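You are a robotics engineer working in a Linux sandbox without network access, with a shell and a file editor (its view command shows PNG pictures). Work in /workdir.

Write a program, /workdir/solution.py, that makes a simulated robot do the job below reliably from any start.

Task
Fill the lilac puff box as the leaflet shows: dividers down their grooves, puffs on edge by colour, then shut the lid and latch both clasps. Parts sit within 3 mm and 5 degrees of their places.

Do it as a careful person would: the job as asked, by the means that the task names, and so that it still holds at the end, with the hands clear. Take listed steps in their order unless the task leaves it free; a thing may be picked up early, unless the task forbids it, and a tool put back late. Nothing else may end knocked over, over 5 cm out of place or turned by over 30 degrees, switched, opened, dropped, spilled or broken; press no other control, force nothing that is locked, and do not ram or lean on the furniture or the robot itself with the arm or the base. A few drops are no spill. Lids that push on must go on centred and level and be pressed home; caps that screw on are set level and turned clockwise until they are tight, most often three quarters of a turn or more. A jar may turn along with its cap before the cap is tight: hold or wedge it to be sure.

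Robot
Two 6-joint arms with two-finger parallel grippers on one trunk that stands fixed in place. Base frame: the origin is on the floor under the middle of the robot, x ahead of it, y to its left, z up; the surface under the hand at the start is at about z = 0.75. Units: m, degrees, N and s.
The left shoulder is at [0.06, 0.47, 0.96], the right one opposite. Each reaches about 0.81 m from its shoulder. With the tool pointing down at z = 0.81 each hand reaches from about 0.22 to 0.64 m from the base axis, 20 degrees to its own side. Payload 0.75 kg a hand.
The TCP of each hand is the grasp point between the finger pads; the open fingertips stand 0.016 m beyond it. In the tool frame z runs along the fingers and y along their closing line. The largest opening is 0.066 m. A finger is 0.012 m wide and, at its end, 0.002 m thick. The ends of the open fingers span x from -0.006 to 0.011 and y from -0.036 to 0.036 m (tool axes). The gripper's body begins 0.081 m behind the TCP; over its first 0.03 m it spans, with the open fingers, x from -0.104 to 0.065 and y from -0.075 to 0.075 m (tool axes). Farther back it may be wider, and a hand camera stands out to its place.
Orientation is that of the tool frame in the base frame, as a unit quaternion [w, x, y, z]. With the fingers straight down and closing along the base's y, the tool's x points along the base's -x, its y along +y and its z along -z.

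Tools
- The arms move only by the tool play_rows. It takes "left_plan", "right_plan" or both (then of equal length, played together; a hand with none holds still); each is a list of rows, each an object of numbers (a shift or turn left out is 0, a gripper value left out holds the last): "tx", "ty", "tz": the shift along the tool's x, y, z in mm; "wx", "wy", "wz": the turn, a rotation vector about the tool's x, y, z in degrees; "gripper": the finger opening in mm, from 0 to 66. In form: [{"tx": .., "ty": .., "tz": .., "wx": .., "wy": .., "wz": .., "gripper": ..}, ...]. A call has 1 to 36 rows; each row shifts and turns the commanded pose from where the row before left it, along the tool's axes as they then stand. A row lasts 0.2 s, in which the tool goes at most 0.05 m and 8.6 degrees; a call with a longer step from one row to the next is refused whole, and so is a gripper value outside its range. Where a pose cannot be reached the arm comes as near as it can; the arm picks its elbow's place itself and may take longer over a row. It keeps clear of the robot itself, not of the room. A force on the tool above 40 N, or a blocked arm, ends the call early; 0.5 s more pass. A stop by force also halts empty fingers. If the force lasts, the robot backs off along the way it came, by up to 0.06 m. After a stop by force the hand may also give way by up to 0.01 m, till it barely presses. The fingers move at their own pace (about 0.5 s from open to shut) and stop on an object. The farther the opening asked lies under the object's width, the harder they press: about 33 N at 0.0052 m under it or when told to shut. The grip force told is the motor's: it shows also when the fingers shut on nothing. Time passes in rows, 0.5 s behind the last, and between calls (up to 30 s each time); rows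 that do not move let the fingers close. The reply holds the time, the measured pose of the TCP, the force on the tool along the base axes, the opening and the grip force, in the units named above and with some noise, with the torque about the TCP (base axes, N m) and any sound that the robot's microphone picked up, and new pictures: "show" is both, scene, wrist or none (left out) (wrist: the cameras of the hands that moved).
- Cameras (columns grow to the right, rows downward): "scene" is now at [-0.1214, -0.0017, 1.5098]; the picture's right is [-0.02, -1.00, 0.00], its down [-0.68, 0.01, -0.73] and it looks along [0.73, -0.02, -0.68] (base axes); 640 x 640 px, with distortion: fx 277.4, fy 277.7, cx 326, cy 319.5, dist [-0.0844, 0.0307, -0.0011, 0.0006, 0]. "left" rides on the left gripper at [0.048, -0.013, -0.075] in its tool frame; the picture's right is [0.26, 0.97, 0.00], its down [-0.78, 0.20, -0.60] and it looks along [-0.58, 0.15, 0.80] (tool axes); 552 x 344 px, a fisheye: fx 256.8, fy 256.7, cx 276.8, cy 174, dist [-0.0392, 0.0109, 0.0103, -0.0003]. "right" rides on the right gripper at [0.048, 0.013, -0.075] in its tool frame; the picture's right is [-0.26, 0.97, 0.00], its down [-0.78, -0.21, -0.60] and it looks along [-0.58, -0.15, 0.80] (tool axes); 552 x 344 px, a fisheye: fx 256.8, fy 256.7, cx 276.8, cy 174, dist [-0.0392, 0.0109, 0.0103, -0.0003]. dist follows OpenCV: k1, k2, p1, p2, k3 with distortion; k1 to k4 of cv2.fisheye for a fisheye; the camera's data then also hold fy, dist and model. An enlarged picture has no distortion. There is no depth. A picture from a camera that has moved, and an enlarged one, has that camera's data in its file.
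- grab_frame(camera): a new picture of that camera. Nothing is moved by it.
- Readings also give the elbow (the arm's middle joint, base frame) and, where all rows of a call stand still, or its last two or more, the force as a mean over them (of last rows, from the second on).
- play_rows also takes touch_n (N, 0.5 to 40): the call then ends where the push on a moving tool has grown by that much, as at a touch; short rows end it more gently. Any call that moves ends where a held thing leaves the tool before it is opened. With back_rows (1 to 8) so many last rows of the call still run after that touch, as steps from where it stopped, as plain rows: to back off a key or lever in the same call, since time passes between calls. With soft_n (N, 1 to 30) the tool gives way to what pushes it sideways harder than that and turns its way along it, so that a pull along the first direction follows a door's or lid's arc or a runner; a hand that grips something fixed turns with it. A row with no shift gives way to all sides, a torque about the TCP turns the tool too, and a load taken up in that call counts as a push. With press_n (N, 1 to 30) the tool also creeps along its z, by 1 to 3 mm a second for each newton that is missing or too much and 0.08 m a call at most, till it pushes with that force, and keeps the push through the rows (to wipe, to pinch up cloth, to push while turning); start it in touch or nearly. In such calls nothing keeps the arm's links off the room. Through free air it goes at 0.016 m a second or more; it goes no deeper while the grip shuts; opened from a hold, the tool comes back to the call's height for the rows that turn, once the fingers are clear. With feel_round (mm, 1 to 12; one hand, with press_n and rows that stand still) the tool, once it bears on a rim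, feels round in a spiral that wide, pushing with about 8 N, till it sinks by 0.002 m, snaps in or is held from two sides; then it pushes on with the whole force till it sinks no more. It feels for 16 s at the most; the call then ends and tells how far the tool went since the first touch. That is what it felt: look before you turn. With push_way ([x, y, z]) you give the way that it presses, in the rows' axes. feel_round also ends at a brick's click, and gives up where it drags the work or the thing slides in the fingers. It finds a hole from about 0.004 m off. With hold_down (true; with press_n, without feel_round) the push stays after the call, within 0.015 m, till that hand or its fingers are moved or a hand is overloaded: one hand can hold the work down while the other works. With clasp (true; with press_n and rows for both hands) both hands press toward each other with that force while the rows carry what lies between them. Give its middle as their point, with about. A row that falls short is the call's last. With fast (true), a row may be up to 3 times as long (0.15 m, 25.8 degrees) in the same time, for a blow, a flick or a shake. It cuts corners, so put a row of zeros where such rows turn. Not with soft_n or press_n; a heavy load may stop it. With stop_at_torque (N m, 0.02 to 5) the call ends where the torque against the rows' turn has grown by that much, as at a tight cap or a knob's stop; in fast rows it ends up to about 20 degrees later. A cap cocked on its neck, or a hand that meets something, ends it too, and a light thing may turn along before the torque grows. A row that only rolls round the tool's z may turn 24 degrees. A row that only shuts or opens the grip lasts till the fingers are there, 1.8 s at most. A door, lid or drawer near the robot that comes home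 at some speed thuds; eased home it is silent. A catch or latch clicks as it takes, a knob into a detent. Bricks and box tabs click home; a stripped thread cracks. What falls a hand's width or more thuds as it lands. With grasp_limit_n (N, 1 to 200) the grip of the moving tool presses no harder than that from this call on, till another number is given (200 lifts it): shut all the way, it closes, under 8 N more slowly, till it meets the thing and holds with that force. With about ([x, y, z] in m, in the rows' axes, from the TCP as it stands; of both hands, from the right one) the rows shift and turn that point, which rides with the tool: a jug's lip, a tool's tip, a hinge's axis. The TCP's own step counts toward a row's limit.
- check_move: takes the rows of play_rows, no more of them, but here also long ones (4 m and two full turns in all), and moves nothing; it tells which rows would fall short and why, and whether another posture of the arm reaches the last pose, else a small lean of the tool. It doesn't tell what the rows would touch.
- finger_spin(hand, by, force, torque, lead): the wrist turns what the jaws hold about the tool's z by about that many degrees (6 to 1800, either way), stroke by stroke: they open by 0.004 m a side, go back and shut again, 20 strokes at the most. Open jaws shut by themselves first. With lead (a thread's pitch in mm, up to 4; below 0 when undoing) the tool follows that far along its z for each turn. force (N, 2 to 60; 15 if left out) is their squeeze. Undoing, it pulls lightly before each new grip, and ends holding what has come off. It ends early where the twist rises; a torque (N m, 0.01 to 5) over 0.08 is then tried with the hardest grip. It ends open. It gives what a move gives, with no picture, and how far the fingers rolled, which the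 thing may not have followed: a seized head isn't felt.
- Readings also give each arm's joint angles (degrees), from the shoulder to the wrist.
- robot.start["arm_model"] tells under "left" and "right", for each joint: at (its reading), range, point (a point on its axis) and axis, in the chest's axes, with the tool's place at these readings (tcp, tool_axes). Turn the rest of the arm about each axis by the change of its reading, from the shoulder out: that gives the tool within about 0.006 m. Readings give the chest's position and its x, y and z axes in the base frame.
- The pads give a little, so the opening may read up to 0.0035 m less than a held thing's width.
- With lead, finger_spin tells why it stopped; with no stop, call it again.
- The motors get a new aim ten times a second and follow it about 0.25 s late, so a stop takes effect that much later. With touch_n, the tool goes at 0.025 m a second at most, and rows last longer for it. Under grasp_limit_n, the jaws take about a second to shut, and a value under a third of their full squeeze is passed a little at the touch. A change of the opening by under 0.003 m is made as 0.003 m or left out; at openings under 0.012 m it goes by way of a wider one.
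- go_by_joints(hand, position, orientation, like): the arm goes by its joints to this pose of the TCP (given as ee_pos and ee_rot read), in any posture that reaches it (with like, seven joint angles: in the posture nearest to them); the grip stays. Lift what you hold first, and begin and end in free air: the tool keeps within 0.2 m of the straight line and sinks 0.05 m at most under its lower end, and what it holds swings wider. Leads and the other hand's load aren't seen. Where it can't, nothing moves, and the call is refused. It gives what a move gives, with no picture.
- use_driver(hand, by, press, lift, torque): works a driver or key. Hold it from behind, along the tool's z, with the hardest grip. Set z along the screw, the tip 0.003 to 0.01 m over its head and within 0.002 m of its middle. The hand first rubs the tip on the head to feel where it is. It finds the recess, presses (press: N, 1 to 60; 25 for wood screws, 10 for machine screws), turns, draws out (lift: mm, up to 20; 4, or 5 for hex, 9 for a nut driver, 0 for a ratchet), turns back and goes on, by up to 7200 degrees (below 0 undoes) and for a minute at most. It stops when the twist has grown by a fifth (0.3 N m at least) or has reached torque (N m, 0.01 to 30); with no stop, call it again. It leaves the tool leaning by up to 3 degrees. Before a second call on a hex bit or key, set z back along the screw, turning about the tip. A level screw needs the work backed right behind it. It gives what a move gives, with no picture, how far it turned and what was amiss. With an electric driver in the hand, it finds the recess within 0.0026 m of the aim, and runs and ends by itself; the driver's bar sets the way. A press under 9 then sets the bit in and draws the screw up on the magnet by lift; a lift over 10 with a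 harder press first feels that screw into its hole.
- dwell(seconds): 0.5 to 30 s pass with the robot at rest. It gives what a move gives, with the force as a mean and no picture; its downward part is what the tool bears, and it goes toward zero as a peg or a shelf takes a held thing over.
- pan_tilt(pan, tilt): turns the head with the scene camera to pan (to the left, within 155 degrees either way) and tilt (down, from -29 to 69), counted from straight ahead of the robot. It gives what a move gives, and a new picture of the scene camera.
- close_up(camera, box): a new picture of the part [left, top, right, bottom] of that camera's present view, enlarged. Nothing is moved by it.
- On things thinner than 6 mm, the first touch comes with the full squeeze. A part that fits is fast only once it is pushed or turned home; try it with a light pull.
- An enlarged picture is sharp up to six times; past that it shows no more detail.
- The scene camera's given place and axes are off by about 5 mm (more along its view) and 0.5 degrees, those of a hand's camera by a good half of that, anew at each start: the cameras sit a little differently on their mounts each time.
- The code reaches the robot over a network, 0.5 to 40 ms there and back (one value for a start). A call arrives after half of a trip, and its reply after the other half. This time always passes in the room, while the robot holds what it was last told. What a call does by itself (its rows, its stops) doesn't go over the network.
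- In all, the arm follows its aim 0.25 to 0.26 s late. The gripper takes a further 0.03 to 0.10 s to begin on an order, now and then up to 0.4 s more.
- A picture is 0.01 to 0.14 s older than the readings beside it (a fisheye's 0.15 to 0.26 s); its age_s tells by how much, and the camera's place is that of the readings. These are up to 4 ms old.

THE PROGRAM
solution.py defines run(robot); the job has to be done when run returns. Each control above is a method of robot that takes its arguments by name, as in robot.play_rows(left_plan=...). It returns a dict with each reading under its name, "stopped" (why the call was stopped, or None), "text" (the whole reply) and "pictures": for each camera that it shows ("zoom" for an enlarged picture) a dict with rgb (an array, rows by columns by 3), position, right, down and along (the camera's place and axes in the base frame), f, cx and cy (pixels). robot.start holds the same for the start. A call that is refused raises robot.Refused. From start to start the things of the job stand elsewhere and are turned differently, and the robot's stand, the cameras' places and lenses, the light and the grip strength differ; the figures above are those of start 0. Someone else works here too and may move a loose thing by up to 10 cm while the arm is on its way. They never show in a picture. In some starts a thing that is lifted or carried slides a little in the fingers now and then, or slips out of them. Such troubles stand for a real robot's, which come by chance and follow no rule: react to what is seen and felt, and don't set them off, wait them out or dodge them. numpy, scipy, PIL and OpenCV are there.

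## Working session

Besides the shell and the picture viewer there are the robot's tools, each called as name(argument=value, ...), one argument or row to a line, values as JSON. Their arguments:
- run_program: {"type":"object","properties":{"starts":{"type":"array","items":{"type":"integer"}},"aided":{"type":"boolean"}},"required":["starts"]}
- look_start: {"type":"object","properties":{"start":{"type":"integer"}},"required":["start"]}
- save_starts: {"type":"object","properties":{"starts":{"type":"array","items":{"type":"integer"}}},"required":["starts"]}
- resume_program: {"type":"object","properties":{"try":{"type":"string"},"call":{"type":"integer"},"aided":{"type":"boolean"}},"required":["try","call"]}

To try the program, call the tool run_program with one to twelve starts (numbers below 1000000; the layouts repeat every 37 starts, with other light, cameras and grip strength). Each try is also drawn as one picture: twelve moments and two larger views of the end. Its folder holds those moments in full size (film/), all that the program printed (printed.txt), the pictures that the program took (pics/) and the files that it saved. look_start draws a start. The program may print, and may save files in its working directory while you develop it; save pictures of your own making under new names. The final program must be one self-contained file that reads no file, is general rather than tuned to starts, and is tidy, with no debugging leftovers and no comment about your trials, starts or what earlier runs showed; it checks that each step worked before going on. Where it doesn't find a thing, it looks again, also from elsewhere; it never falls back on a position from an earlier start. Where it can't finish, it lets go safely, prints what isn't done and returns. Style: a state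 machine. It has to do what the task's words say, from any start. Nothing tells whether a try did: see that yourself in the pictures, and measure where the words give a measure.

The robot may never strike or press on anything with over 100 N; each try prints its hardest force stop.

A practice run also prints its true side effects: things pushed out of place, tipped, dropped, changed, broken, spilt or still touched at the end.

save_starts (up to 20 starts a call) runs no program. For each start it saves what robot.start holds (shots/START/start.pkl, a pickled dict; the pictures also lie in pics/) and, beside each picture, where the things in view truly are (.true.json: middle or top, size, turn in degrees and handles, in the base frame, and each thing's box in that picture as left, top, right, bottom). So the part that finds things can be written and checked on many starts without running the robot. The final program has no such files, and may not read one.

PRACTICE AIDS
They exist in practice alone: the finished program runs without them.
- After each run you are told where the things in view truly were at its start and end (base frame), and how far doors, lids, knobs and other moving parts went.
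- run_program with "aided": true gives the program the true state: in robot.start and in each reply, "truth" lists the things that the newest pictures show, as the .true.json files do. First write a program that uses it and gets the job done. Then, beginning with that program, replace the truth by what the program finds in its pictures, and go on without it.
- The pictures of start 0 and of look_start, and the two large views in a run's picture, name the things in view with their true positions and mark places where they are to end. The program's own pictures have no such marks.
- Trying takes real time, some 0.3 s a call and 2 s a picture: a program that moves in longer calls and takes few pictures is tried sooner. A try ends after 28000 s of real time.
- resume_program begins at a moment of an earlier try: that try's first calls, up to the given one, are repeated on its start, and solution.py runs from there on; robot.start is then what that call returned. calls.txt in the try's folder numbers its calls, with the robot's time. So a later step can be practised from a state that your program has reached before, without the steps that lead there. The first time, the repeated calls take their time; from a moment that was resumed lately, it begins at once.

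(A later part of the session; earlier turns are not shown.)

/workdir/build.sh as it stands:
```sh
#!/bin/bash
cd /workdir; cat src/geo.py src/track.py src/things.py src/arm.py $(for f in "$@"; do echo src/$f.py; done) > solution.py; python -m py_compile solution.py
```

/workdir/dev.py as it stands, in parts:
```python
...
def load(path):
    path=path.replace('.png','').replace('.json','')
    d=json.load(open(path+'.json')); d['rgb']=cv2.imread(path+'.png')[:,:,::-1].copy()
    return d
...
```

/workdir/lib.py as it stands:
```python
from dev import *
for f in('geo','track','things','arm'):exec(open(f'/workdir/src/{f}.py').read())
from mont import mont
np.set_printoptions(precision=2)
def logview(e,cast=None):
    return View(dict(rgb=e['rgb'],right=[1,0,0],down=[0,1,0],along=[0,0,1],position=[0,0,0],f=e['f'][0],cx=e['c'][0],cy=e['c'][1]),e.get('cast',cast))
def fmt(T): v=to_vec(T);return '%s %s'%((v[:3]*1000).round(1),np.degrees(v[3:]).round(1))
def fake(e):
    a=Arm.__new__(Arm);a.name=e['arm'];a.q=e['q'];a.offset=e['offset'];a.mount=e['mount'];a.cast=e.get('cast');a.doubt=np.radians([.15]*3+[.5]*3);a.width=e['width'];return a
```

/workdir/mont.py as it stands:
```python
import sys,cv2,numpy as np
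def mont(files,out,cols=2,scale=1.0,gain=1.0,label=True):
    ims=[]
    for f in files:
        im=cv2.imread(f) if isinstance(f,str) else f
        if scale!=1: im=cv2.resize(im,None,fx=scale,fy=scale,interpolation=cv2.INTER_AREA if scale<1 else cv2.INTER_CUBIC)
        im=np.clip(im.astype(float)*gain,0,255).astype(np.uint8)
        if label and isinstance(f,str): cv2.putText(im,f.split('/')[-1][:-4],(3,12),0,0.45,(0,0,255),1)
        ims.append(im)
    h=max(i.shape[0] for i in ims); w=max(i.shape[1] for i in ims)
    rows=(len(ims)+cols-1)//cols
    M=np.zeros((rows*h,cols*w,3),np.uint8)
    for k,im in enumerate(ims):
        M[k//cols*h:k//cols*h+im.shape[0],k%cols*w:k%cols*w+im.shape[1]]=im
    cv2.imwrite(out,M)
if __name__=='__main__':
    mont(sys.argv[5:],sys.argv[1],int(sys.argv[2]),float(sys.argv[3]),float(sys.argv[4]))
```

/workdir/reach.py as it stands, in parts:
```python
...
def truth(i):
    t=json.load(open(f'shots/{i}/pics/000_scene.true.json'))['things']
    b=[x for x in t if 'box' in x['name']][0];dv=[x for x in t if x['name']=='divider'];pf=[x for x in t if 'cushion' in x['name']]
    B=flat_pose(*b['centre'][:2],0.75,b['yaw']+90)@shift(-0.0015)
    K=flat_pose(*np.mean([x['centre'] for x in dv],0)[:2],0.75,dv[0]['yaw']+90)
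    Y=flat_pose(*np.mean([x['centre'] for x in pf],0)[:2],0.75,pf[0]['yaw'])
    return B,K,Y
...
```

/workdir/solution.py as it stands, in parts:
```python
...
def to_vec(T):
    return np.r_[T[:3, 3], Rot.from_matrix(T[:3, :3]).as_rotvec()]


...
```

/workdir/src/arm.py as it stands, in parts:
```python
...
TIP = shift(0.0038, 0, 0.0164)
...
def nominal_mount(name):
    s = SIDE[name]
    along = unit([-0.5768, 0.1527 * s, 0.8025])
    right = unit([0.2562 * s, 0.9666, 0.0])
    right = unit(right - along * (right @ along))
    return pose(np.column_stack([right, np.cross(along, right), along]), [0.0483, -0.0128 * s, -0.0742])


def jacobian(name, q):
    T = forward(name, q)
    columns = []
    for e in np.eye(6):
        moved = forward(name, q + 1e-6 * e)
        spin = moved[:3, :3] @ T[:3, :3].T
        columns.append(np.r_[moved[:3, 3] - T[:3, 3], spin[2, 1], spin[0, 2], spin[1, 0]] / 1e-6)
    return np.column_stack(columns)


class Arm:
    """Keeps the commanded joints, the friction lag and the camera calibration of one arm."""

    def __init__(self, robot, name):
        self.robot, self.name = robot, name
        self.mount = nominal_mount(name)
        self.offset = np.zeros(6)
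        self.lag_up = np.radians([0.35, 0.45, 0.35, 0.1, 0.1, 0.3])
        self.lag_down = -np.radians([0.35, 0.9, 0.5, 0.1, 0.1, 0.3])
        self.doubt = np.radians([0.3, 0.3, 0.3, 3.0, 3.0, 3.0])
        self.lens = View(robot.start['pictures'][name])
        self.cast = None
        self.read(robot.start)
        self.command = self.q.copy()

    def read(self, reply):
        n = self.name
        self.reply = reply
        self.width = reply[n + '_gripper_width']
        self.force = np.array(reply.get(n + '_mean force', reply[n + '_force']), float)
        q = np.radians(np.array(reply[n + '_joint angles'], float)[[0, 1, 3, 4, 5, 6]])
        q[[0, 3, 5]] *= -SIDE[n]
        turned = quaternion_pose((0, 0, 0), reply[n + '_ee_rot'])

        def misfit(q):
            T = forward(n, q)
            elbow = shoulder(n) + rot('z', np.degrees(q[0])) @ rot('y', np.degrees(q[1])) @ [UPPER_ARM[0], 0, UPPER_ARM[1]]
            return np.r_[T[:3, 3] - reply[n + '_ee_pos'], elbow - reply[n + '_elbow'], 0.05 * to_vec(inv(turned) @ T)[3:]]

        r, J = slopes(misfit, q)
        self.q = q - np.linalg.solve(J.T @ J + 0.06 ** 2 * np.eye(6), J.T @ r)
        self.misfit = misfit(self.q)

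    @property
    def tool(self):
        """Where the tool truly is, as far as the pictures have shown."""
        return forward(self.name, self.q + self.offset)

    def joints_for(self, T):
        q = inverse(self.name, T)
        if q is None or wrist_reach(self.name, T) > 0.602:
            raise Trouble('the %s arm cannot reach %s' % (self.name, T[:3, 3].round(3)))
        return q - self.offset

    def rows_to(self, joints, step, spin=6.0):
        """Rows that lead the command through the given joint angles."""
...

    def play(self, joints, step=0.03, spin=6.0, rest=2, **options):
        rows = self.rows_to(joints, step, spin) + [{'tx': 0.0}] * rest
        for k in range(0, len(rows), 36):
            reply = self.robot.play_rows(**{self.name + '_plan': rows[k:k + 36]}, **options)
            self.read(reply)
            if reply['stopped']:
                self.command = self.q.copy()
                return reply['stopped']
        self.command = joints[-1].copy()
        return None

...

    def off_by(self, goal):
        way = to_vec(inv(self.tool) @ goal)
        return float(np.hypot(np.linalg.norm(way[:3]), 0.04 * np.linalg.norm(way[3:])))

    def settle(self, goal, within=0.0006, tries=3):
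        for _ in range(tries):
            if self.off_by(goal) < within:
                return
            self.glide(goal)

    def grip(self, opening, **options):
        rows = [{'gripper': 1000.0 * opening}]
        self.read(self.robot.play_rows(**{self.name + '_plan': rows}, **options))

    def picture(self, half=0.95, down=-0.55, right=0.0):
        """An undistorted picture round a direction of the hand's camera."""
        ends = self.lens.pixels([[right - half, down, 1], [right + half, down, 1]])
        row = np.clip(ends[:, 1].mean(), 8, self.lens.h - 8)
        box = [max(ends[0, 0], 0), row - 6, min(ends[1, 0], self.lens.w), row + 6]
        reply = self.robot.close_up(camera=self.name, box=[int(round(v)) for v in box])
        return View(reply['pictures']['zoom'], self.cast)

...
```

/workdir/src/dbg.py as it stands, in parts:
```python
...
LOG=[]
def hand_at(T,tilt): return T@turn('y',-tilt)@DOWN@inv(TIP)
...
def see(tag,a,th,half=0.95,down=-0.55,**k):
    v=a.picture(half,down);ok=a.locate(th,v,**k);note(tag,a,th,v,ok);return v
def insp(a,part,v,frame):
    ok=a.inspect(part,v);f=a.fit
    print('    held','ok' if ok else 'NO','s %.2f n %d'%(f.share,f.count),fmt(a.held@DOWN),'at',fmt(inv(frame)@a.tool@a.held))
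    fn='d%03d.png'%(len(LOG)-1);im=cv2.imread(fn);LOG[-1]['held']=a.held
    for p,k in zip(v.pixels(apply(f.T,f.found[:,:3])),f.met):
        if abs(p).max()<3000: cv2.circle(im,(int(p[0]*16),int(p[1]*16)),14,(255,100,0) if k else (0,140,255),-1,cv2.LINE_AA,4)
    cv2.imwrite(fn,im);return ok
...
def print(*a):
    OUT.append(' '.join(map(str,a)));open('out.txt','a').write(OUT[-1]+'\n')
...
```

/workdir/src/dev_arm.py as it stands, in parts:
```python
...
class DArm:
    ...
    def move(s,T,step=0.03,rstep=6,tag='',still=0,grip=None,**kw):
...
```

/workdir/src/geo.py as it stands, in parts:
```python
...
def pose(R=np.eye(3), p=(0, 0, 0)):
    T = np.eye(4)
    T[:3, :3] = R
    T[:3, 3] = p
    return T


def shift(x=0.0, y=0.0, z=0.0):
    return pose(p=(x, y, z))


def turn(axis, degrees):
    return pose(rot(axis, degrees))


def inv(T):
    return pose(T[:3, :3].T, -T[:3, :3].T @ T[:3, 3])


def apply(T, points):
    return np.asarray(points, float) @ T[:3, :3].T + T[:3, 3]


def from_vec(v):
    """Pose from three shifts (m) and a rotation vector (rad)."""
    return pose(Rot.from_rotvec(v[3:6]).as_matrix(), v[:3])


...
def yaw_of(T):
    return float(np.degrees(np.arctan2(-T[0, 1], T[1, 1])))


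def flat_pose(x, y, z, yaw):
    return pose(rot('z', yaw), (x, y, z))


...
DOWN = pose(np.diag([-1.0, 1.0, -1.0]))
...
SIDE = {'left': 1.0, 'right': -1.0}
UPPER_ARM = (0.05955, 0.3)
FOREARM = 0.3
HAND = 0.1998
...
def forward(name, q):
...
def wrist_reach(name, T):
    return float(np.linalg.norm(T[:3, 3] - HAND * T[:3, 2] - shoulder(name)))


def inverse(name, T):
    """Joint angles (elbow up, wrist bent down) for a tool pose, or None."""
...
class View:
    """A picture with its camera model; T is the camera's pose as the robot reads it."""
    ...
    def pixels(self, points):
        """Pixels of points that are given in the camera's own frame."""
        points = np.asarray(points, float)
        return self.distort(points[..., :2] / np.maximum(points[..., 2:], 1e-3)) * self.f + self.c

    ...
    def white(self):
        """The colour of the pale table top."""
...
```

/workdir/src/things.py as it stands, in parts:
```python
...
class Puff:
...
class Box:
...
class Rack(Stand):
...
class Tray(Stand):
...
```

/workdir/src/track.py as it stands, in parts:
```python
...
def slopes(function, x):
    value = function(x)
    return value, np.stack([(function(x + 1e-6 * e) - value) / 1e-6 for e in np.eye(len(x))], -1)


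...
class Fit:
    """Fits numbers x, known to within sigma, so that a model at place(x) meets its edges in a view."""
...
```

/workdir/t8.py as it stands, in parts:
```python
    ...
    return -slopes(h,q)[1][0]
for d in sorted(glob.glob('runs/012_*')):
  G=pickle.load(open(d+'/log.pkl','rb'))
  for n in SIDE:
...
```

View /workdir/v/a.png

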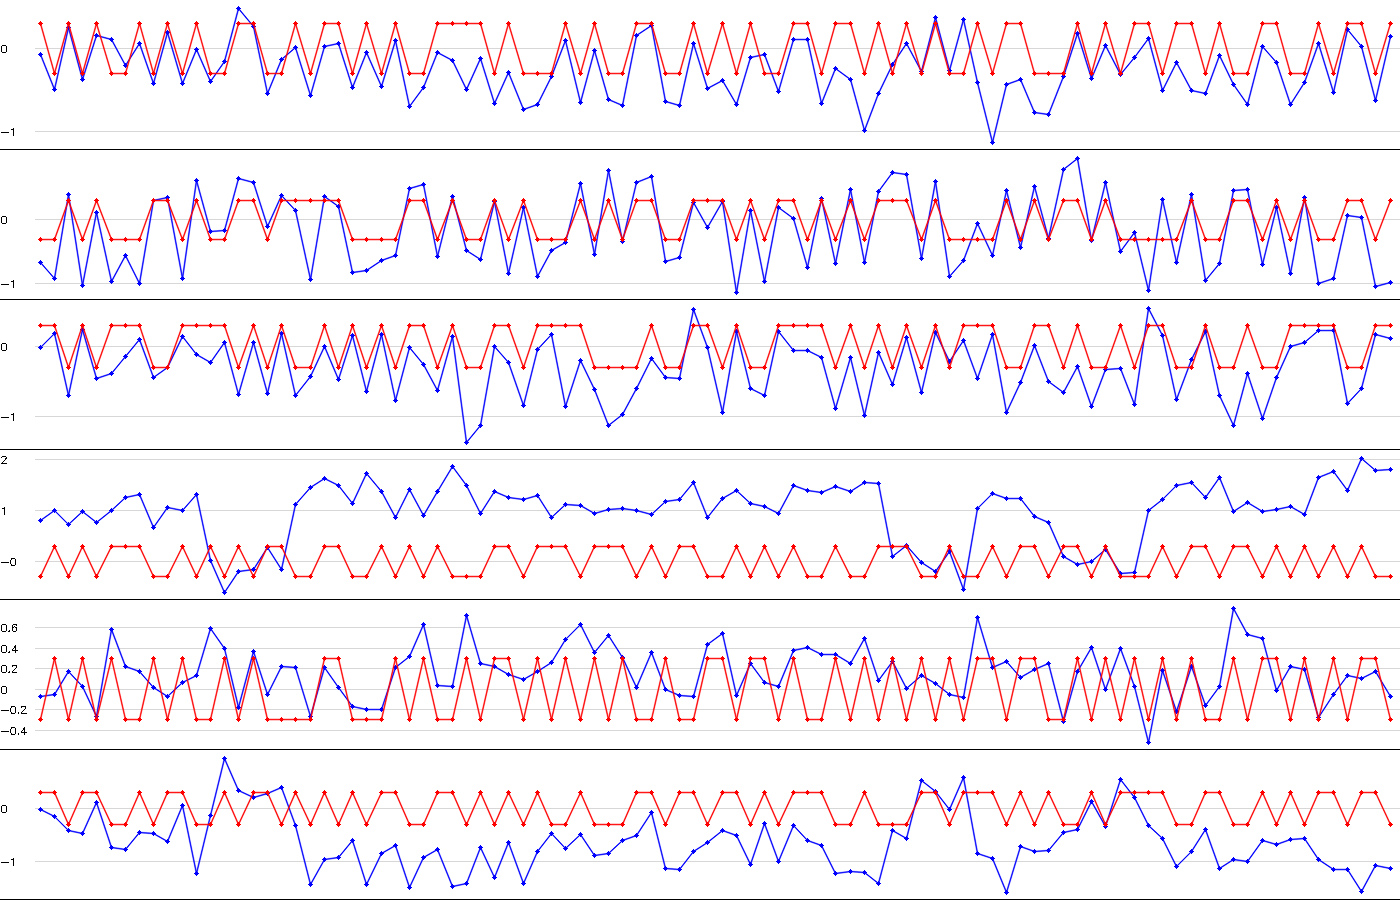

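```bash
cd /workdir && cat > t9.py <<'E'
from lib import *
from scipy.optimize import least_squares
def load_of(n,q):
    def h(q):
        T=forward(n,q);e=UPPER_ARM[1]*np.cos(q[1])-UPPER_ARM[0]*np.sin(q[1])
        return np.array([0.6*e+0.6*(T[2,3]-HAND*T[2,2])+0.4*T[2,3]])
    return -slopes(h,q)[1][0]
for d in sorted(glob.glob('runs/012_*')):
  G=pickle.load(open(d+'/log.pkl','rb'))
  for n in SIDE:
    D=[g for g in G if g[0]==n];c,q,q0=(np.array([g[i] for g in D]) for i in (2,3,4));g=np.array([load_of(n,x) for x in q])
    T0=forward(n,q0[0]);s=np.sign(q-q0);m=abs(q-q0)>np.radians(0.4)
    def res(x):
        B=T0@from_vec(x[:6]*np.repeat([1e-3,np.pi/180],3))@inv(T0)
        ct=np.array([inverse(n,B@forward(n,k)) for k in c])
        lag=s*x[6:12];lag[:,1]+=x[12]+x[13]*(g[:,1]-.4)+s[:,1]*x[14]*(g[:,1]-.4);lag[:,2]+=x[15]+s[:,2]*x[16]*(g[:,2]-.25);lag[:,4]+=x[17]*g[:,4]/.07
        return (np.degrees(ct-q)-lag)*m
    r=least_squares(lambda x:res(x).ravel(),np.zeros(18))
    print(d[-3:],n[0],r.x,res(r.x).std(0),fmt(inv(DOWN)@T0@from_vec(r.x[:6]*np.repeat([1e-3,np.pi/180],3))))
print(g.mean(0),g.std(0))
E
python t9.py
```

```text
rt0 l [ 0.15  0.77 -9.53  1.2  -0.61  0.02  0.28  0.53  0.33  0.09  0.07  0.24 -0.7  -1.63  0.7  -0.5   1.39 -0.27] [0.13 0.13 0.19 0.19 0.22 0.25] [ -284.6    52.7 -1049.4] [0.2 0.1 0.2]
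rt0 r [-0.86  0.57 -8.95 -0.5  -1.18  0.04  0.25  0.51  0.46  0.13  0.1   0.25 -0.77 -2.16  1.06 -0.71 -1.6   0.13] [0.15 0.14 0.19 0.21 0.21 0.26] [ -453.6  -352.3 -1040.6] [-0.  -0.2 -0.2]
t40 l [ -0.21  -0.24 -11.5    1.43  -0.67  -0.04   0.23   0.51   0.33   0.15   0.09   0.23  -0.88  -1.83   1.12  -0.48   1.48  -0.03] [0.1  0.1  0.14 0.18 0.16 0.21] [-347.5   61.7 -982. ] [ 0.2 -0.   0.3]
t40 r [ 0.23  0.48 -7.11 -0.71 -0.91 -0.07  0.2   0.54  0.38  0.08  0.08  0.25 -0.67 -1.92  0.99 -0.55  0.45 -0.3 ] [0.1  0.14 0.15 0.18 0.19 0.19] [ -358.9  -212.7 -1064.7] [-0.1  0.1 -0.3]
t81 l [  0.57   0.85 -11.91   1.23  -0.85   0.05   0.24   0.51   0.38   0.11   0.07   0.28  -0.94  -1.25   0.89  -0.42   0.46  -0.21] [0.17 0.16 0.21 0.18 0.23 0.27] [ -350.7    33.1 -1004.6] [0.2 0.1 0.3]
t81 r [-0.49  0.18 -5.28 -0.31 -0.92 -0.01  0.32  0.55  0.31  0.13  0.08  0.18 -0.82 -1.51  1.23 -0.44  2.39 -0.33] [0.17 0.18 0.31 0.19 0.25 0.26] [ -365.6  -382.6 -1045.8] [0.  0.1 0. ]
[0.   0.39 0.29 0.01 0.01 0.  ] [0.   0.14 0.01 0.01 0.01 0.  ]
```

```bash
cd /workdir && python - <<'E'
from lib import *
L,R,b,r,t=pickle.load(open('runs/010_start0/state.pkl','rb'))
for T in (b,r,t): print(fmt(T))
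for a in (L,R): print({k:v for k,v in a.items() if k in('offset','cast','q','width')}, to_vec(a['mount']).round(5).tolist(), a['offset'].round(5).tolist())
E
cat reach.py; ls -la --time-style=full-iso runs/008_*/calls.txt runs/012_*/calls.txt runs/012_*/solution.py; tail -n1 runs/012_*/calls.txt; tail -3 runs/010_start0/calls.txt; cat runs/010_start0/printed.txt | tail -30
```

```text
[394.7  37.2 750. ] [ 0.  0. -5.]
[301.8 323.5 750. ] [ 0.   0.  -4.2]
[ 403.6 -264.7  750. ] [ 0.   0.  17.9]
{'offset': array([ 0.  ,  0.  , -0.  , -0.02, -0.  , -0.02]), 'cast': array([163.12, 156.83, 149.45], dtype=float32), 'width': 0.0122, 'q': array([ 0.17, -0.56,  2.27,  0.01,  1.42,  0.2 ])} [0.04797, -0.01175, -0.07261, -0.54399, -0.41771, 1.26581] [0.00194, 0.00239, -0.00102, -0.024, -0.00372, -0.02385]
{'offset': array([-0.  , -0.  , -0.  , -0.01,  0.01,  0.02]), 'cast': array([124.27, 125.73, 120.89], dtype=float32), 'width': 0.066, 'q': array([ 0.98,  0.62,  0.86, -0.16,  1.58,  1.05])} [0.04909, 0.01126, -0.07577, -0.44713, -0.584, 1.75911] [-0.00049, -0.00116, -0.00092, -0.00599, 0.01197, 0.01662]
from dev import *
exec(open('src/geo.py').read())
def truth(i):
    t=json.load(open(f'shots/{i}/pics/000_scene.true.json'))['things']
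    b=[x for x in t if 'box' in x['name']][0];dv=[x for x in t if x['name']=='divider'];pf=[x for x in t if 'cushion' in x['name']]
    B=flat_pose(*b['centre'][:2],0.75,b['yaw']+90)@shift(-0.0015)
    K=flat_pose(*np.mean([x['centre'] for x in dv],0)[:2],0.75,dv[0]['yaw']+90)
    Y=flat_pose(*np.mean([x['centre'] for x in pf],0)[:2],0.75,pf[0]['yaw'])
    return B,K,Y
def need(n,T,lim=0.592):
    for k,t in enumerate((0,10,20,30,40)):
        if wrist_reach(n,T@turn('y',-t)@DOWN)<lim: return str(k)
    return '.'
if __name__=='__main__':
  for i in range(37):
    B,K,Y=truth(i)
    g=lambda n:''.join(need(n,B@shift(0,y,0.12)) for y in np.arange(2,-3,-1)*0.044)
    c=lambda n:''.join(need(n,B@shift(0,y,0.128)) for y in np.arange(2.5,-3,-1)*0.044)
    y=lambda n:'/'.join(''.join(need(n,Y@shift(x,y,0.13)) for y in np.arange(1.5,-2,-1)*0.052) for x in (0.097,0,-0.097))
    print('%2d'%i,'groove L',g('left'),'R',g('right'),' comp L',c('left'),'R',c('right'),' rack',''.join(need('left',K@shift(0,y,0.12)) for y in np.arange(2,-3,-1)*0.038),' tray R',y('right'),'L',y('left'))
-rw-r--r-- 1 agent agent    87 1970-01-01 00:00:00.000000000 +0000 runs/008_start1/calls.txt
-rw-r--r-- 1 agent agent    87 1970-01-01 00:00:00.000000000 +0000 runs/008_start12/calls.txt
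-rw-r--r-- 1 agent agent    87 1970-01-01 00:00:00.000000000 +0000 runs/008_start14/calls.txt
-rw-r--r-- 1 agent agent    87 1970-01-01 00:00:00.000000000 +0000 runs/008_start17/calls.txt
-rw-r--r-- 1 agent agent    87 1970-01-01 00:00:00.000000000 +0000 runs/008_start2/calls.txt
-rw-r--r-- 1 agent agent    87 1970-01-01 00:00:00.000000000 +0000 runs/008_start20/calls.txt
-rw-r--r-- 1 agent agent    87 1970-01-01 00:00:00.000000000 +0000 runs/008_start26/calls.txt
-rw-r--r-- 1 agent agent    87 1970-01-01 00:00:00.000000000 +0000 runs/008_start6/calls.txt
-rw-r--r-- 1 agent agent  1945 1970-01-01 00:00:00.000000000 +0000 runs/012_start0/calls.txt
-rw-r--r-- 1 agent agent 39313 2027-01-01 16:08:25.264330670 +0000 runs/012_start0/solution.py
-rw-r--r-- 1 agent agent  1945 1970-01-01 00:00:00.000000000 +0000 runs/012_start40/calls.txt
-rw-r--r-- 1 agent agent 39313 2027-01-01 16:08:25.795784658 +0000 runs/012_start40/solution.py
-rw-r--r-- 1 agent agent  1945 1970-01-01 00:00:00.000000000 +0000 runs/012_start81/calls.txt
-rw-r--r-- 1 agent agent 39313 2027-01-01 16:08:25.694857874 +0000 runs/012_start81/solution.py
==> runs/012_start0/calls.txt <==
96 168.2 s play_rows

==> runs/012_start40/calls.txt <==
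96 168.7 s play_rows

==> runs/012_start81/calls.txt <==
96 167.6 s play_rows
199 261.3 s close_up
200 263.6 s play_rows
201 263.7 s close_up
```

View /workdir/runs/010_start0/film.png

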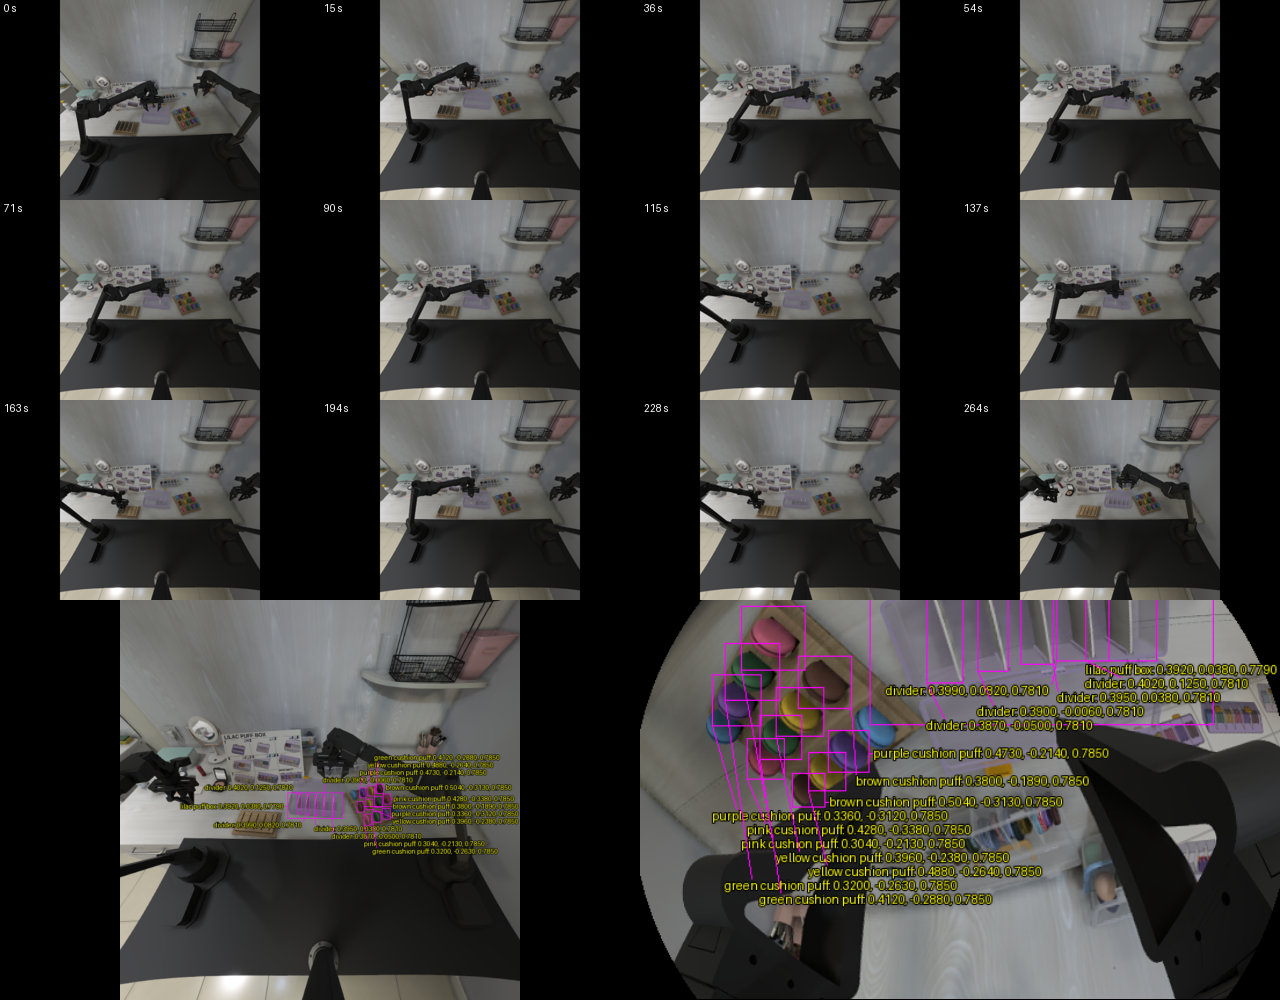

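```bash
cd /workdir && python reach.py | while read l; do echo "$l"; done > v/reach.txt; python - <<'E'
from reach import *
L=open('v/reach.txt').read().split('\n')
for i in range(37):
    B,K,Y=truth(i);print(L[i],'| box %.2f %.2f %.0f'%(B[0,3],B[1,3],yaw_of(B)),'tray %.2f %.2f %.0f'%(Y[0,3],Y[1,3],yaw_of(Y)))
E
```

```text
0 groove L 00001 R ..300  comp L 000012 R ..4100  rack 00000  tray R 0000/0000/0000 L ..../..../.... | box 0.39 0.05 -5 tray 0.40 -0.26 18
1 groove L 00024 R ..421  comp L 00013. R ...310  rack 00000  tray R 0000/0000/0000 L ..../..../.... | box 0.45 0.05 3 tray 0.41 -0.26 5
2 groove L 00001 R ..410  comp L 000002 R ...300  rack 00000  tray R 0000/0000/0000 L ..../..../4... | box 0.40 0.07 -5 tray 0.34 -0.22 -8
3 groove L 00012 R ..400  comp L 000013 R ...200  rack 00000  tray R 0000/0000/0000 L ..../..../.... | box 0.41 0.04 -12 tray 0.40 -0.26 -15
4 groove L 00000 R ...20  comp L 000000 R ....00  rack 00000  tray R 0000/0000/0000 L ..../..../.... | box 0.35 0.10 -9 tray 0.37 -0.20 21
5 groove L 00002 R ....3  comp L 000013 R ....43  rack 00000  tray R 0000/0000/0000 L ..../..../.... | box 0.46 0.12 14 tray 0.40 -0.18 13
6 groove L 0013. R 20000  comp L 0002.. R 310000  rack 00000  tray R 0000/0000/0000 L ..../..../.... | box 0.36 -0.04 -1 tray 0.39 -0.33 -1
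7 groove L 0124. R 40000  comp L 0023.. R .20000  rack 00000  tray R 0000/0000/0000 L ..../..../.... | box 0.40 -0.05 -14 tray 0.41 -0.33 -3
8 groove L 00002 R .4210  comp L 000004 R ..3100  rack 00000  tray R 0000/0000/0000 L ..../..../.... | box 0.38 0.06 12 tray 0.35 -0.28 3
9 groove L 004.. R 32100  comp L 002... R 432100  rack 00000  tray R 0000/0000/0000 L ..../..../.... | box 0.45 -0.01 19 tray 0.45 -0.32 7
10 groove L 0124. R ..300  comp L 01234. R ..4200  rack 00000  tray R 0000/0000/0000 L ..../..../.... | box 0.47 -0.01 -10 tray 0.39 -0.35 10
11 groove L 00001 R .3210  comp L 00000. R .42100  rack 00000  tray R 0000/0000/0000 L ..../..../.... | box 0.36 0.07 19 tray 0.34 -0.27 13
12 groove L 00000 R ...42  comp L 000000 R ....31  rack 00000  tray R 1000/0000/0000 L ..../..../3... | box 0.40 0.11 -1 tray 0.43 -0.16 -1
13 groove L 00000 R .2000  comp L 000000 R .31000  rack 00000  tray R 0000/0000/0000 L ..../..../.... | box 0.27 0.05 10 tray 0.36 -0.22 -4
14 groove L 00024 R ...43  comp L 00013. R ....43  rack 00000  tray R 1000/0000/0000 L ..../..../.... | box 0.49 0.09 13 tray 0.43 -0.19 4
15 groove L 00000 R ...10  comp L 000000 R ...300  rack 00000  tray R 0000/0000/0000 L ..../..../.... | box 0.36 0.08 -12 tray 0.34 -0.25 -10
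16 groove L 00001 R ...20  comp L 000002 R ...300  rack 00000  tray R 0000/0000/0000 L ..../..../.... | box 0.41 0.06 -9 tray 0.41 -0.27 -3
17 groove L 00002 R ...31  comp L 000013 R ...420  rack 00000  tray R 3211/0000/0000 L ..../..../.... | box 0.43 0.08 1 tray 0.52 -0.21 6
18 groove L 00002 R 31000  comp L 00000. R 321000  rack 00000  tray R 0000/0000/0000 L ..../..../.... | box 0.32 0.04 26 tray 0.35 -0.26 -15
19 groove L 00000 R ...40  comp L 000000 R ....20  rack 00000  tray R 0000/0000/0000 L ..../..../3... | box 0.37 0.12 -6 tray 0.40 -0.21 -15
20 groove L 00001 R ..410  comp L 000012 R ...310  rack 00000  tray R 0000/0000/0000 L ..../..../.... | box 0.40 0.07 -0 tray 0.42 -0.23 10
21 groove L 00000 R .....  comp L 000000 R .....4  rack 00000  tray R 0000/0000/0000 L ..../..../.... | box 0.39 0.18 -4 tray 0.38 -0.16 25
22 groove L 00000 R ..421  comp L 000000 R ...310  rack 00000  tray R 0000/0000/0000 L ..../4.../13.. | box 0.35 0.11 10 tray 0.36 -0.19 -18
23 groove L 00012 R ...10  comp L 000123 R ...300  rack 00000  tray R 0000/0000/0000 L ..../..../.... | box 0.43 0.04 -15 tray 0.41 -0.25 3
24 groove L 00000 R ..320  comp L 000001 R ..4210  rack 00000  tray R 0000/0000/0000 L ..../..../4... | box 0.37 0.09 11 tray 0.40 -0.23 -15
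25 groove L 00012 R .....  comp L 000013 R ......  rack 00000  tray R 3210/0000/0000 L ..../..../2... | box 0.52 0.15 6 tray 0.47 -0.14 -5
26 groove L 000.. R 10000  comp L 0003.. R 200000  rack 00000  tray R 0000/0000/0000 L ..../..../.... | box 0.35 -0.03 14 tray 0.38 -0.34 21
27 groove L 001.. R .4332  comp L 0004.. R ..4322  rack 00000  tray R 0000/0000/0000 L ..../..../.... | box 0.48 0.05 23 tray 0.45 -0.27 -9
28 groove L 002.. R 43211  comp L 000... R .43211  rack 00000  tray R 0000/0000/0000 L ..../..../.... | box 0.46 0.02 22 tray 0.46 -0.28 -9
29 groove L 00000 R ..432  comp L 000001 R ...432  rack 00000  tray R 0000/0000/0000 L ..../4.../14.. | box 0.39 0.13 27 tray 0.35 -0.18 -15
30 groove L 0014. R 42100  comp L 0002.. R .32000  rack 00000  tray R 0000/0000/0000 L ..../..../.... | box 0.41 0.00 10 tray 0.35 -0.30 -11
31 groove L 00001 R .....  comp L 000012 R .....4  rack 00000  tray R 3211/0000/0000 L ..../..../.... | box 0.50 0.13 -5 tray 0.48 -0.15 5
32 groove L 00000 R ....3  comp L 000000 R .....2  rack 00000  tray R 0000/0000/0000 L 4.../1.../0... | box 0.33 0.18 3 tray 0.33 -0.13 10
33 groove L 00001 R .....  comp L 000002 R .....4  rack 00000  tray R 3210/0000/0000 L ..../..../4... | box 0.48 0.14 8 tray 0.48 -0.16 2
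34 groove L 00000 R ....4  comp L 000000 R .....3  rack 00000  tray R 2100/0000/0000 L ..../..../.... | box 0.42 0.15 -3 tray 0.44 -0.16 17
35 groove L 002.. R 31000  comp L 0014.. R 420000  rack 00000  tray R 0000/0000/0000 L ..../..../.... | box 0.41 -0.04 1 tray 0.35 -0.32 3
36 groove L 00000 R ...31  comp L 000001 R ...420  rack 00000  tray R 0000/0000/0000 L ..../3.../1... | box 0.39 0.11 3 tray 0.35 -0.16 -1
```

```bash
cd /workdir
python - <<'E'
import re
s=open('src/arm.py').read()
s=s.replace('''def jacobian(name, q):
    T = forward(name, q)
    columns = []
    for e in np.eye(6):
        moved = forward(name, q + 1e-6 * e)
        spin = moved[:3, :3] @ T[:3, :3].T
        columns.append(np.r_[moved[:3, 3] - T[:3, 3], spin[2, 1], spin[0, 2], spin[1, 0]] / 1e-6)
    return np.column_stack(columns)
''','''def lead(q, sense):
    """How far the command has to lie ahead of joints that move in the given sense, for weight and friction."""
    load = 1.6 * (UPPER_ARM[0] * np.cos(q[1]) + UPPER_ARM[1] * np.sin(q[1])) + FOREARM * np.sin(q[1] + q[2]) - 0.4
    sag = np.array([0, -0.8 - 1.7 * load, -0.5, 0, -0.05, 0])
    return np.radians(sag + sense * np.array([0.25, 0.53 + load, 0.37, 0.11, 0.08, 0.24]))


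def with_lead(goal, start):
    return goal + lead(goal, np.clip((goal - start) / np.radians(0.06), -1, 1))
''')
a=s.index('class Arm:');b=s.index('    def read(self')
s=s[:a]+'''class Arm:
    """Keeps the commanded joints and the calibration of one arm."""

    def __init__(self, robot, name):
        self.robot, self.name = robot, name
        self.mount = nominal_mount(name)
        self.offset = np.zeros(6)
        self.doubt = np.radians([0.3, 0.3, 0.3, 3.0, 3.0, 3.0])
        self.cast = self.held = None
        reply = robot.grab_frame(camera=name)
        self.lens = View(reply['pictures'][name])
        self.read(reply)
        self.lose_track()

    def lose_track(self):
        self.command = self.q + lead(self.q, 0)
        self.unsure = np.full(6, np.radians(1.0) ** 2)

    def keep_track(self, start, last):
        """Corrects the reckoned command by where the joints have come to rest; last began the move's final leg."""
        moved = self.q - last
        stuck = np.abs(moved) < np.radians(0.2)
        ahead = np.clip(self.command - self.q, lead(self.q, -1), lead(self.q, 1))
        ahead = np.where(stuck, ahead, lead(self.q, np.sign(moved)))
        self.unsure += np.radians(0.03) ** 2 + (0.004 * np.abs(self.q - start).max()) ** 2
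        gain = self.unsure / (self.unsure + np.radians(np.where(stuck, 0.3, 0.17)) ** 2)
        self.command = self.command + gain * (self.q + ahead - self.command)
        self.unsure *= 1 - gain * ~stuck

'''+s[b:]
s=s.replace("        self.misfit = misfit(self.q)\n","")
a=s.index('    def play(self');b=s.index('    def off_by')
s=s[:a]+'''    def play(self, path, step, spin, **options):
        """Leads the joints along a path that begins where they are; tells why it was stopped, if it was."""
        commands = [with_lead(path[1], path[0]) - path[1] + path[0]] + [with_lead(b, a) for a, b in zip(path, path[1:])]
        rows = self.rows_to(commands, step, spin) + [{'tx': 0.0}] * 2
        for k in range(0, len(rows), 36):
            reply = self.robot.play_rows(**{self.name + '_plan': rows[k:k + 36]}, **options)
            self.read(reply)
            if reply['stopped']:
                self.lose_track()
                return reply['stopped']
        self.command = commands[-1]
        self.keep_track(path[0], path[-2])
        return None

    def travel(self, *poses):
        """A quick move through free air."""
        return self.play([self.q] + [self.joints_for(T) for T in poses], 0.04, 8.0)

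    def glide(self, goal, step=0.01, **options):
        """A slow, straight move."""
        start = self.tool
        way = to_vec(inv(start) @ goal)
        count = int(np.ceil(max(np.linalg.norm(way[:3]) / 0.025, np.linalg.norm(way[3:]) / 0.1, 1e-3)))
        path = [self.q] + [self.joints_for(start @ from_vec(way * k / count)) for k in range(1, count + 1)]
        return self.play(path, step, 4.0, **options)

'''+s[b:]
s+='''
    def spot(self, part, guess, view, sigma):
        """The pose of a part near a guess as this arm's camera sees it, or None."""
        seen = inv(self.tool @ self.mount) @ guess
        self.fit = fit = Fit(view, part.edges, lambda x: seen @ from_vec(x), sigma,
                             np.ceil(2.5 * sigma[:3].max() / seen[2, 3] * view.f[0] + 3))
        return guess @ from_vec(fit.x) if fit.share > 0.4 and fit.count >= 15 else None
'''
open('src/arm.py','w').write(s)
E
cat > t10.py <<'E'
from lib import *
for yaw in (0,15,30,45):
  for H in ((0.33,0.05,1.02),(0.3,0.05,1.0),(0.3,0.08,1.0),(0.33,0.1,1.0)):
    P=flat_pose(*H,yaw)
    g=P@turn('y',-100)@shift(z=0.017)@DOWN@inv(TIP);t=P@shift(z=0.017)@DOWN@inv(TIP);t2=shift(z=0.03)@t
    f=lambda n,T:(None if inverse(n,T) is None else np.degrees(inverse(n,T)).round(),round(wrist_reach(n,T),3))
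    print(yaw,H,f('right',g),(g@shift(z=-0.2))[:3,3],f('left',t2))
E
python t10.py
```

```text
0 (0.33, 0.05, 1.02) (array([  86.,   46.,   72., -101.,   91.,  119.]), 0.522) [0.1  0.05 0.98] (array([-57.,  36.,  31.,   0., 113., -57.]), 0.597)
0 (0.3, 0.05, 1.0) (array([ 89.,  48.,  73., -99.,  94., 121.]), 0.52) [0.07 0.05 0.96] (array([-60.,  28.,  49.,   0., 103., -60.]), 0.573)
0 (0.3, 0.08, 1.0) (array([  89.,   54.,   61., -100.,   93.,  115.]), 0.55) [0.07 0.08 0.96] (array([-58.,  21.,  60.,   0.,  99., -58.]), 0.551)
0 (0.33, 0.1, 1.0) (array([  86.,   59.,   50., -101.,   90.,  110.]), 0.571) [0.1  0.1  0.96] (array([-53.,  21.,  60.,   0.,  99., -53.]), 0.551)
15 (0.33, 0.05, 1.02) (array([  84.,   36.,   91., -111.,   80.,  131.]), 0.463) [ 0.11 -0.01  0.98] (array([-57.,  36.,  32.,   0., 112., -72.]), 0.596)
15 (0.3, 0.05, 1.0) (array([  88.,   38.,   92., -109.,   84.,  133.]), 0.461) [ 0.08 -0.01  0.96] (array([-60.,  28.,  50.,   0., 103., -75.]), 0.572)
15 (0.3, 0.08, 1.0) (array([  88.,   43.,   83., -108.,   82.,  129.]), 0.491) [0.08 0.02 0.96] (array([-58.,  21.,  61.,   0.,  98., -73.]), 0.55)
15 (0.33, 0.1, 1.0) (array([  85.,   47.,   76., -110.,   79.,  126.]), 0.513) [0.11 0.04 0.96] (array([-53.,  21.,  61.,   0.,  98., -68.]), 0.55)
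30 (0.33, 0.05, 1.02) (array([  80.,   29.,  106., -127.,   71.,  145.]), 0.412) [ 0.13 -0.07  0.98] (array([-57.,  35.,  33.,   0., 112., -87.]), 0.595)
30 (0.3, 0.05, 1.0) (array([  84.,   31.,  107., -124.,   75.,  146.]), 0.407) [ 0.1  -0.07  0.96] (array([-60.,  27.,  50.,   0., 102., -90.]), 0.571)
30 (0.3, 0.08, 1.0) (array([  85.,   35.,   99., -123.,   73.,  142.]), 0.437) [ 0.1  -0.04  0.96] (array([-58.,  21.,  61.,   0.,  98., -88.]), 0.549)
30 (0.33, 0.1, 1.0) (array([  81.,   38.,   92., -125.,   69.,  141.]), 0.46) [ 0.13 -0.02  0.96] (array([-53.,  21.,  61.,   0.,  98., -83.]), 0.55)
45 (0.33, 0.05, 1.02) (array([  73.,   24.,  115., -149.,   64.,  160.]), 0.374) [ 0.17 -0.11  0.98] (array([ -57.,   35.,   34.,    0.,  112., -102.]), 0.594)
45 (0.3, 0.05, 1.0) (array([  78.,   26.,  117., -145.,   69.,  160.]), 0.365) [ 0.14 -0.11  0.96] (array([ -60.,   27.,   51.,    0.,  102., -105.]), 0.57)
45 (0.3, 0.08, 1.0) (array([  79.,   30.,  110., -143.,   66.,  157.]), 0.395) [ 0.14 -0.08  0.96] (array([ -58.,   20.,   61.,    0.,   98., -103.]), 0.548)
45 (0.33, 0.1, 1.0) (array([  75.,   33.,  103., -146.,   62.,  157.]), 0.421) [ 0.17 -0.06  0.96] (array([-53.,  20.,  61.,   0.,  98., -98.]), 0.549)
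```

```bash
cd /workdir && cat > t10.py <<'E'
from lib import *
for yaw,tg,tt in ((30,80,-20),(45,75,-30),(60,70,-35),(45,80,-25),(60,60,-45),(75,60,-45)):
  for H in ((0.3,0.02,0.97),(0.3,0.06,0.97),(0.3,0.1,0.97)):
    P=flat_pose(*H,yaw)
    g=P@turn('y',-tg)@shift(z=0.017)@DOWN@inv(TIP);t=P@turn('y',-tt)@shift(z=0.017)@DOWN@inv(TIP);t2=t@shift(z=-0.04)
    f=lambda n,T:(None if inverse(n,T) is None else np.degrees(inverse(n,T)).round(),round(wrist_reach(n,T),3))
    print(yaw,tg,tt,H,f('right',g),(g@shift(z=-0.2))[:3,3],f('left',t2))
E
python t10.py
```

```text
30 80 -20 (0.3, 0.02, 0.97) (array([  84.,   20.,  113., -109.,   57.,  136.]), 0.382) [ 0.1  -0.09  1.01] (array([-51.,  35.,  45., -20., 103., -85.]), 0.58)
30 80 -20 (0.3, 0.06, 0.97) (array([  84.,   26.,  103., -106.,   56.,  131.]), 0.421) [ 0.1  -0.05  1.01] (array([-48.,  26.,  59., -20.,  98., -80.]), 0.553)
30 80 -20 (0.3, 0.1, 0.97) (array([  85.,   32.,   92., -102.,   55.,  125.]), 0.461) [ 0.1  -0.01  1.01] (array([-45.,  20.,  70., -19.,  96., -76.]), 0.528)
45 75 -30 (0.3, 0.02, 0.97) (array([  76.,   13.,  121., -127.,   39.,  143.]), 0.349) [ 0.14 -0.14  1.03] (array([-46.,  27.,  63., -30.,  90., -91.]), 0.546)
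45 75 -30 (0.3, 0.06, 0.97) (array([  78.,   18.,  112., -122.,   38.,  138.]), 0.387) [ 0.14 -0.1   1.03] (array([-43.,  20.,  73., -30.,  89., -86.]), 0.521)
45 75 -30 (0.3, 0.1, 0.97) (array([  79.,   24.,  102., -116.,   37.,  131.]), 0.426) [ 0.14 -0.06  1.03] (array([-39.,  15.,  81., -30.,  88., -82.]), 0.498)
60 70 -35 (0.3, 0.02, 0.97) (array([  66.,    8.,  123., -163.,   21.,  166.]), 0.342) [ 0.19 -0.17  1.05] (array([-44.,  18.,  79., -35.,  76., -98.]), 0.503)
60 70 -35 (0.3, 0.06, 0.97) (array([  69.,   14.,  114., -154.,   19.,  158.]), 0.377) [ 0.19 -0.13  1.05] (array([-40.,  13.,  87., -35.,  77., -93.]), 0.479)
60 70 -35 (0.3, 0.1, 0.97) (array([  71.,   19.,  105., -143.,   17.,  148.]), 0.414) [ 0.19 -0.09  1.05] (array([-36.,   8.,  93., -36.,  78., -88.]), 0.458)
45 80 -25 (0.3, 0.02, 0.97) (array([  77.,   15.,  123., -134.,   46.,  150.]), 0.342) [ 0.14 -0.14  1.01] (array([-48.,  27.,  60., -25.,  91., -94.]), 0.552)
45 80 -25 (0.3, 0.06, 0.97) (array([  78.,   20.,  114., -130.,   44.,  146.]), 0.38) [ 0.14 -0.1   1.01] (array([-45.,  20.,  71., -25.,  89., -90.]), 0.526)
45 80 -25 (0.3, 0.1, 0.97) (array([  79.,   26.,  104., -125.,   42.,  140.]), 0.419) [ 0.14 -0.06  1.01] (array([-41.,  15.,  79., -25.,  88., -85.]), 0.502)
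60 60 -45 (0.3, 0.02, 0.97) (array([  66.,    7.,  116., -114.,    6.,  117.]), 0.37) [ 0.2  -0.15  1.09] (array([-40.,  17.,  86., -46.,  74., -87.]), 0.483)
60 60 -45 (0.3, 0.06, 0.97) (array([ 69.,  13., 107., -88.,   7.,  92.]), 0.405) [ 0.2  -0.11  1.09] (array([-35.,  13.,  92., -47.,  76., -83.]), 0.461)
60 60 -45 (0.3, 0.1, 0.97) (array([ 71.,  19.,  98., -68.,  10.,  73.]), 0.44) [ 0.2  -0.07  1.09] (array([-31.,   9.,  98., -46.,  78., -78.]), 0.441)
75 60 -45 (0.3, 0.02, 0.97) (array([  58.,    7.,  115.,   94.,   15., -103.]), 0.375) [ 0.25 -0.17  1.09] (array([-42.,   9.,  98., -47.,  59., -97.]), 0.439)
75 60 -45 (0.3, 0.06, 0.97) (array([ 61.,  13., 107.,  85.,  12., -93.]), 0.407) [ 0.25 -0.13  1.09] (array([-37.,   4., 104., -48.,  62., -92.]), 0.416)
75 60 -45 (0.3, 0.1, 0.97) (array([ 63.,  19.,  98.,  69.,  11., -75.]), 0.441) [ 0.25 -0.09  1.09] (array([-32.,  -0., 109., -48.,  65., -87.]), 0.397)
```

```bash
cd /workdir && python - <<'E'
s=open('src/dbg.py').read()
s+='''
def mark(a,v,col=(255,100,0)):
    f=a.fit;fn='d%03d.png'%(len(LOG)-1);im=cv2.imread(fn)
    for p,k in zip(v.pixels(apply(f.T,f.found[:,:3])),f.met):
        if abs(p).max()<3000: cv2.circle(im,(int(p[0]*16),int(p[1]*16)),14,col if k else (0,140,255),-1,cv2.LINE_AA,4)
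    cv2.imwrite(fn,im)
def plain(tag,a,v,pose_=None):
    cv2.imwrite('d%03d.png'%len(LOG),np.clip(v.rgb[:,:,::-1]*(190/v.white.max()),0,255).astype(np.uint8));print(len(LOG),tag)
    LOG.append(dict(tag=tag,arm=a.name,rgb=v.rgb,cast=v.cast,f=v.f,c=v.c,T=None,tool=a.tool,mount=a.mount,pose=pose_,q=a.q,offset=a.offset,width=a.width));return v
def spot(a,part,guess,v,sigma,frame):
    T=a.spot(part,guess,v,sigma);f=a.fit;mark(a,v,(255,0,255));LOG[-1].setdefault('spots',[]).append((part.name,guess,T))
    print('    spot',part.name,'s %.2f n %d'%(f.share,f.count),T is not None and fmt(inv(frame)@T));return T
def restore(robot,S):
    L=Arm(robot,'left');R=Arm(robot,'right');T=Box(),Rack(),Tray()
    for a,(m,o,c) in zip((L,R),S[:2]):
        a.mount=from_vec(np.array(m));a.offset=np.array(o);a.cast=np.float32(c);a.doubt=np.radians([0.15, 0.15, 0.15, 0.5, 0.5, 0.5])
    for t,p in zip(T,S[2:]): t.pose=from_vec(np.array(p))
    return (L,R)+T
def dump(L,R,*T):
    print('S=',[[to_vec(a.mount).round(5).tolist(),a.offset.round(5).tolist(),[round(float(c),1) for c in a.cast]] for a in (L,R)]+[to_vec(t.pose).round(5).tolist() for t in T])
'''
open('src/dbg.py','w').write(s)
from lib import *
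L,R,*T=pickle.load(open('runs/010_start0/state.pkl','rb'))
S=[[to_vec(a['mount']).round(5).tolist(),a['offset'].round(5).tolist(),[round(float(c),1) for c in a['cast']]] for a in (L,R)]+[to_vec(t).round(5).tolist() for t in T]
open('src/x3.py','w').write('\nS=%r\n'%S+'''
SG=np.r_[0.003,0.003,0.002,np.radians([3,0.01,3])]
def pick(R,tray,k,puff,tilt):
    P=lambda:tray.pose@shift(*tray.slots[k])
    R.grip(0.028)
    R.travel(hand_at(P()@shift(z=0.1),tilt),hand_at(P()@shift(z=0.05),tilt))
    v=see('tray near',R,tray);Q=spot(R,puff,P(),v,SG,P())
    R.glide(hand_at(P()@shift(z=0.017),tilt));print('off',R.off_by(hand_at(P()@shift(z=0.017),tilt)));R.settle(hand_at(P()@shift(z=0.017),tilt),0.001)
    v=see('tray at',R,tray);Q=spot(R,puff,P(),v,SG,P())
    R.grip(0.0,grasp_limit_n=12);print(R.width,R.reply['right_gripper_force'])
    R.held=inv(R.tool)@P();print('held',fmt(R.held@DOWN))
    insp(R,puff,see('tray gripped',R,tray),P())
    tray.full.discard(k)
    R.glide(shift(z=0.075)@R.tool,0.02)
    insp(R,puff,plain('lifted',R,R.picture()),P());print(R.width)
def put(A,box,puff,y,drop):
    F=lambda:box.pose@shift(0,y,0.031)
    G=lambda z:F()@shift(0,0,z)@inv(A.held)
    A.travel(G(0.09))
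    insp(A,puff,see('box high',A,box),F())
    A.glide(G(0.058));print('off',A.off_by(G(0.058)))
    insp(A,puff,see('hover',A,box),F())
    A.glide(G(0.025));print('off',A.off_by(G(0.025)),A.force)
    insp(A,puff,see('half',A,box),F())
    A.glide(G(drop));print('off',A.off_by(G(drop)),A.force);A.settle(G(drop),0.0007)
    insp(A,puff,see('deep',A,box),F())
    w=A.width;A.grip(0.019);print(w,A.width,A.reply['text'][-200:])
    spot(A,puff,F(),see('released',A,box),SG,F())
    A.glide(shift(z=0.05)@A.tool)
    spot(A,puff,F(),see('after',A,box),SG,F())
def main(robot):
    L,R,box,rack,tray=restore(robot,S)
    for k,y,d in ((1,-0.066+0.0095,0.010),(6,-0.066-0.0095,0.010)):
        p=Puff('green');pick(R,tray,k,p,15);put(R,box,p,y,d)
    H=flat_pose(0.3,0.06,0.98,35)
    for k,y,d in ((4,0.11+0.0095,0.010),):
        p=Puff('brown');pick(R,tray,k,p,0)
        L.grip(0.032)
        R.travel(hand_at(H@turn('y',-78)@shift(z=0.017),0));print('off',R.off_by(hand_at(H@turn('y',-78)@shift(z=0.017),0)))
        held=R.held;insp(R,p,plain('offered',R,R.picture()),H);R.held=held
        Q=pose(H[:3,:3],(R.tool@R.held)[:3,3])
        T=lambda d:hand_at(Q@turn('y',25)@shift(z=0.017+d),0)
        L.travel(T(0.1),T(0.04));robot.grab_frame(camera='scene')
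        Q=spot(L,p,Q,plain('meet',L,L.picture()),SG*[2,2,3,1,1,1],Q)
        L.glide(T(0.015))
        Q=spot(L,p,Q,plain('meet',L,L.picture()),SG*.5,Q)
        print(L.glide(T(0.0)),L.reply['text'],L.off_by(T(0)));L.settle(T(0),0.001)
        Q=spot(L,p,Q,plain('meet',L,L.picture()),SG*.5,Q)
        robot.close_up(camera='scene',box=[200,200,440,440])
        L.held=inv(L.tool)@Q@turn('y',25)
        L.grip(0.0,grasp_limit_n=12);print(L.width,L.force,R.force)
        R.grip(0.032);R.glide(R.tool@shift(z=-0.05))
        insp(L,p,plain('taken',L,L.picture()),H)
        R.travel(shift(0.33,-0.25,1.0)@DOWN)
        put(L,box,p,y,d)
    dump(L,R,box,rack,tray)
''')
E
./build.sh dbg x3
```

```text
(no output)
```

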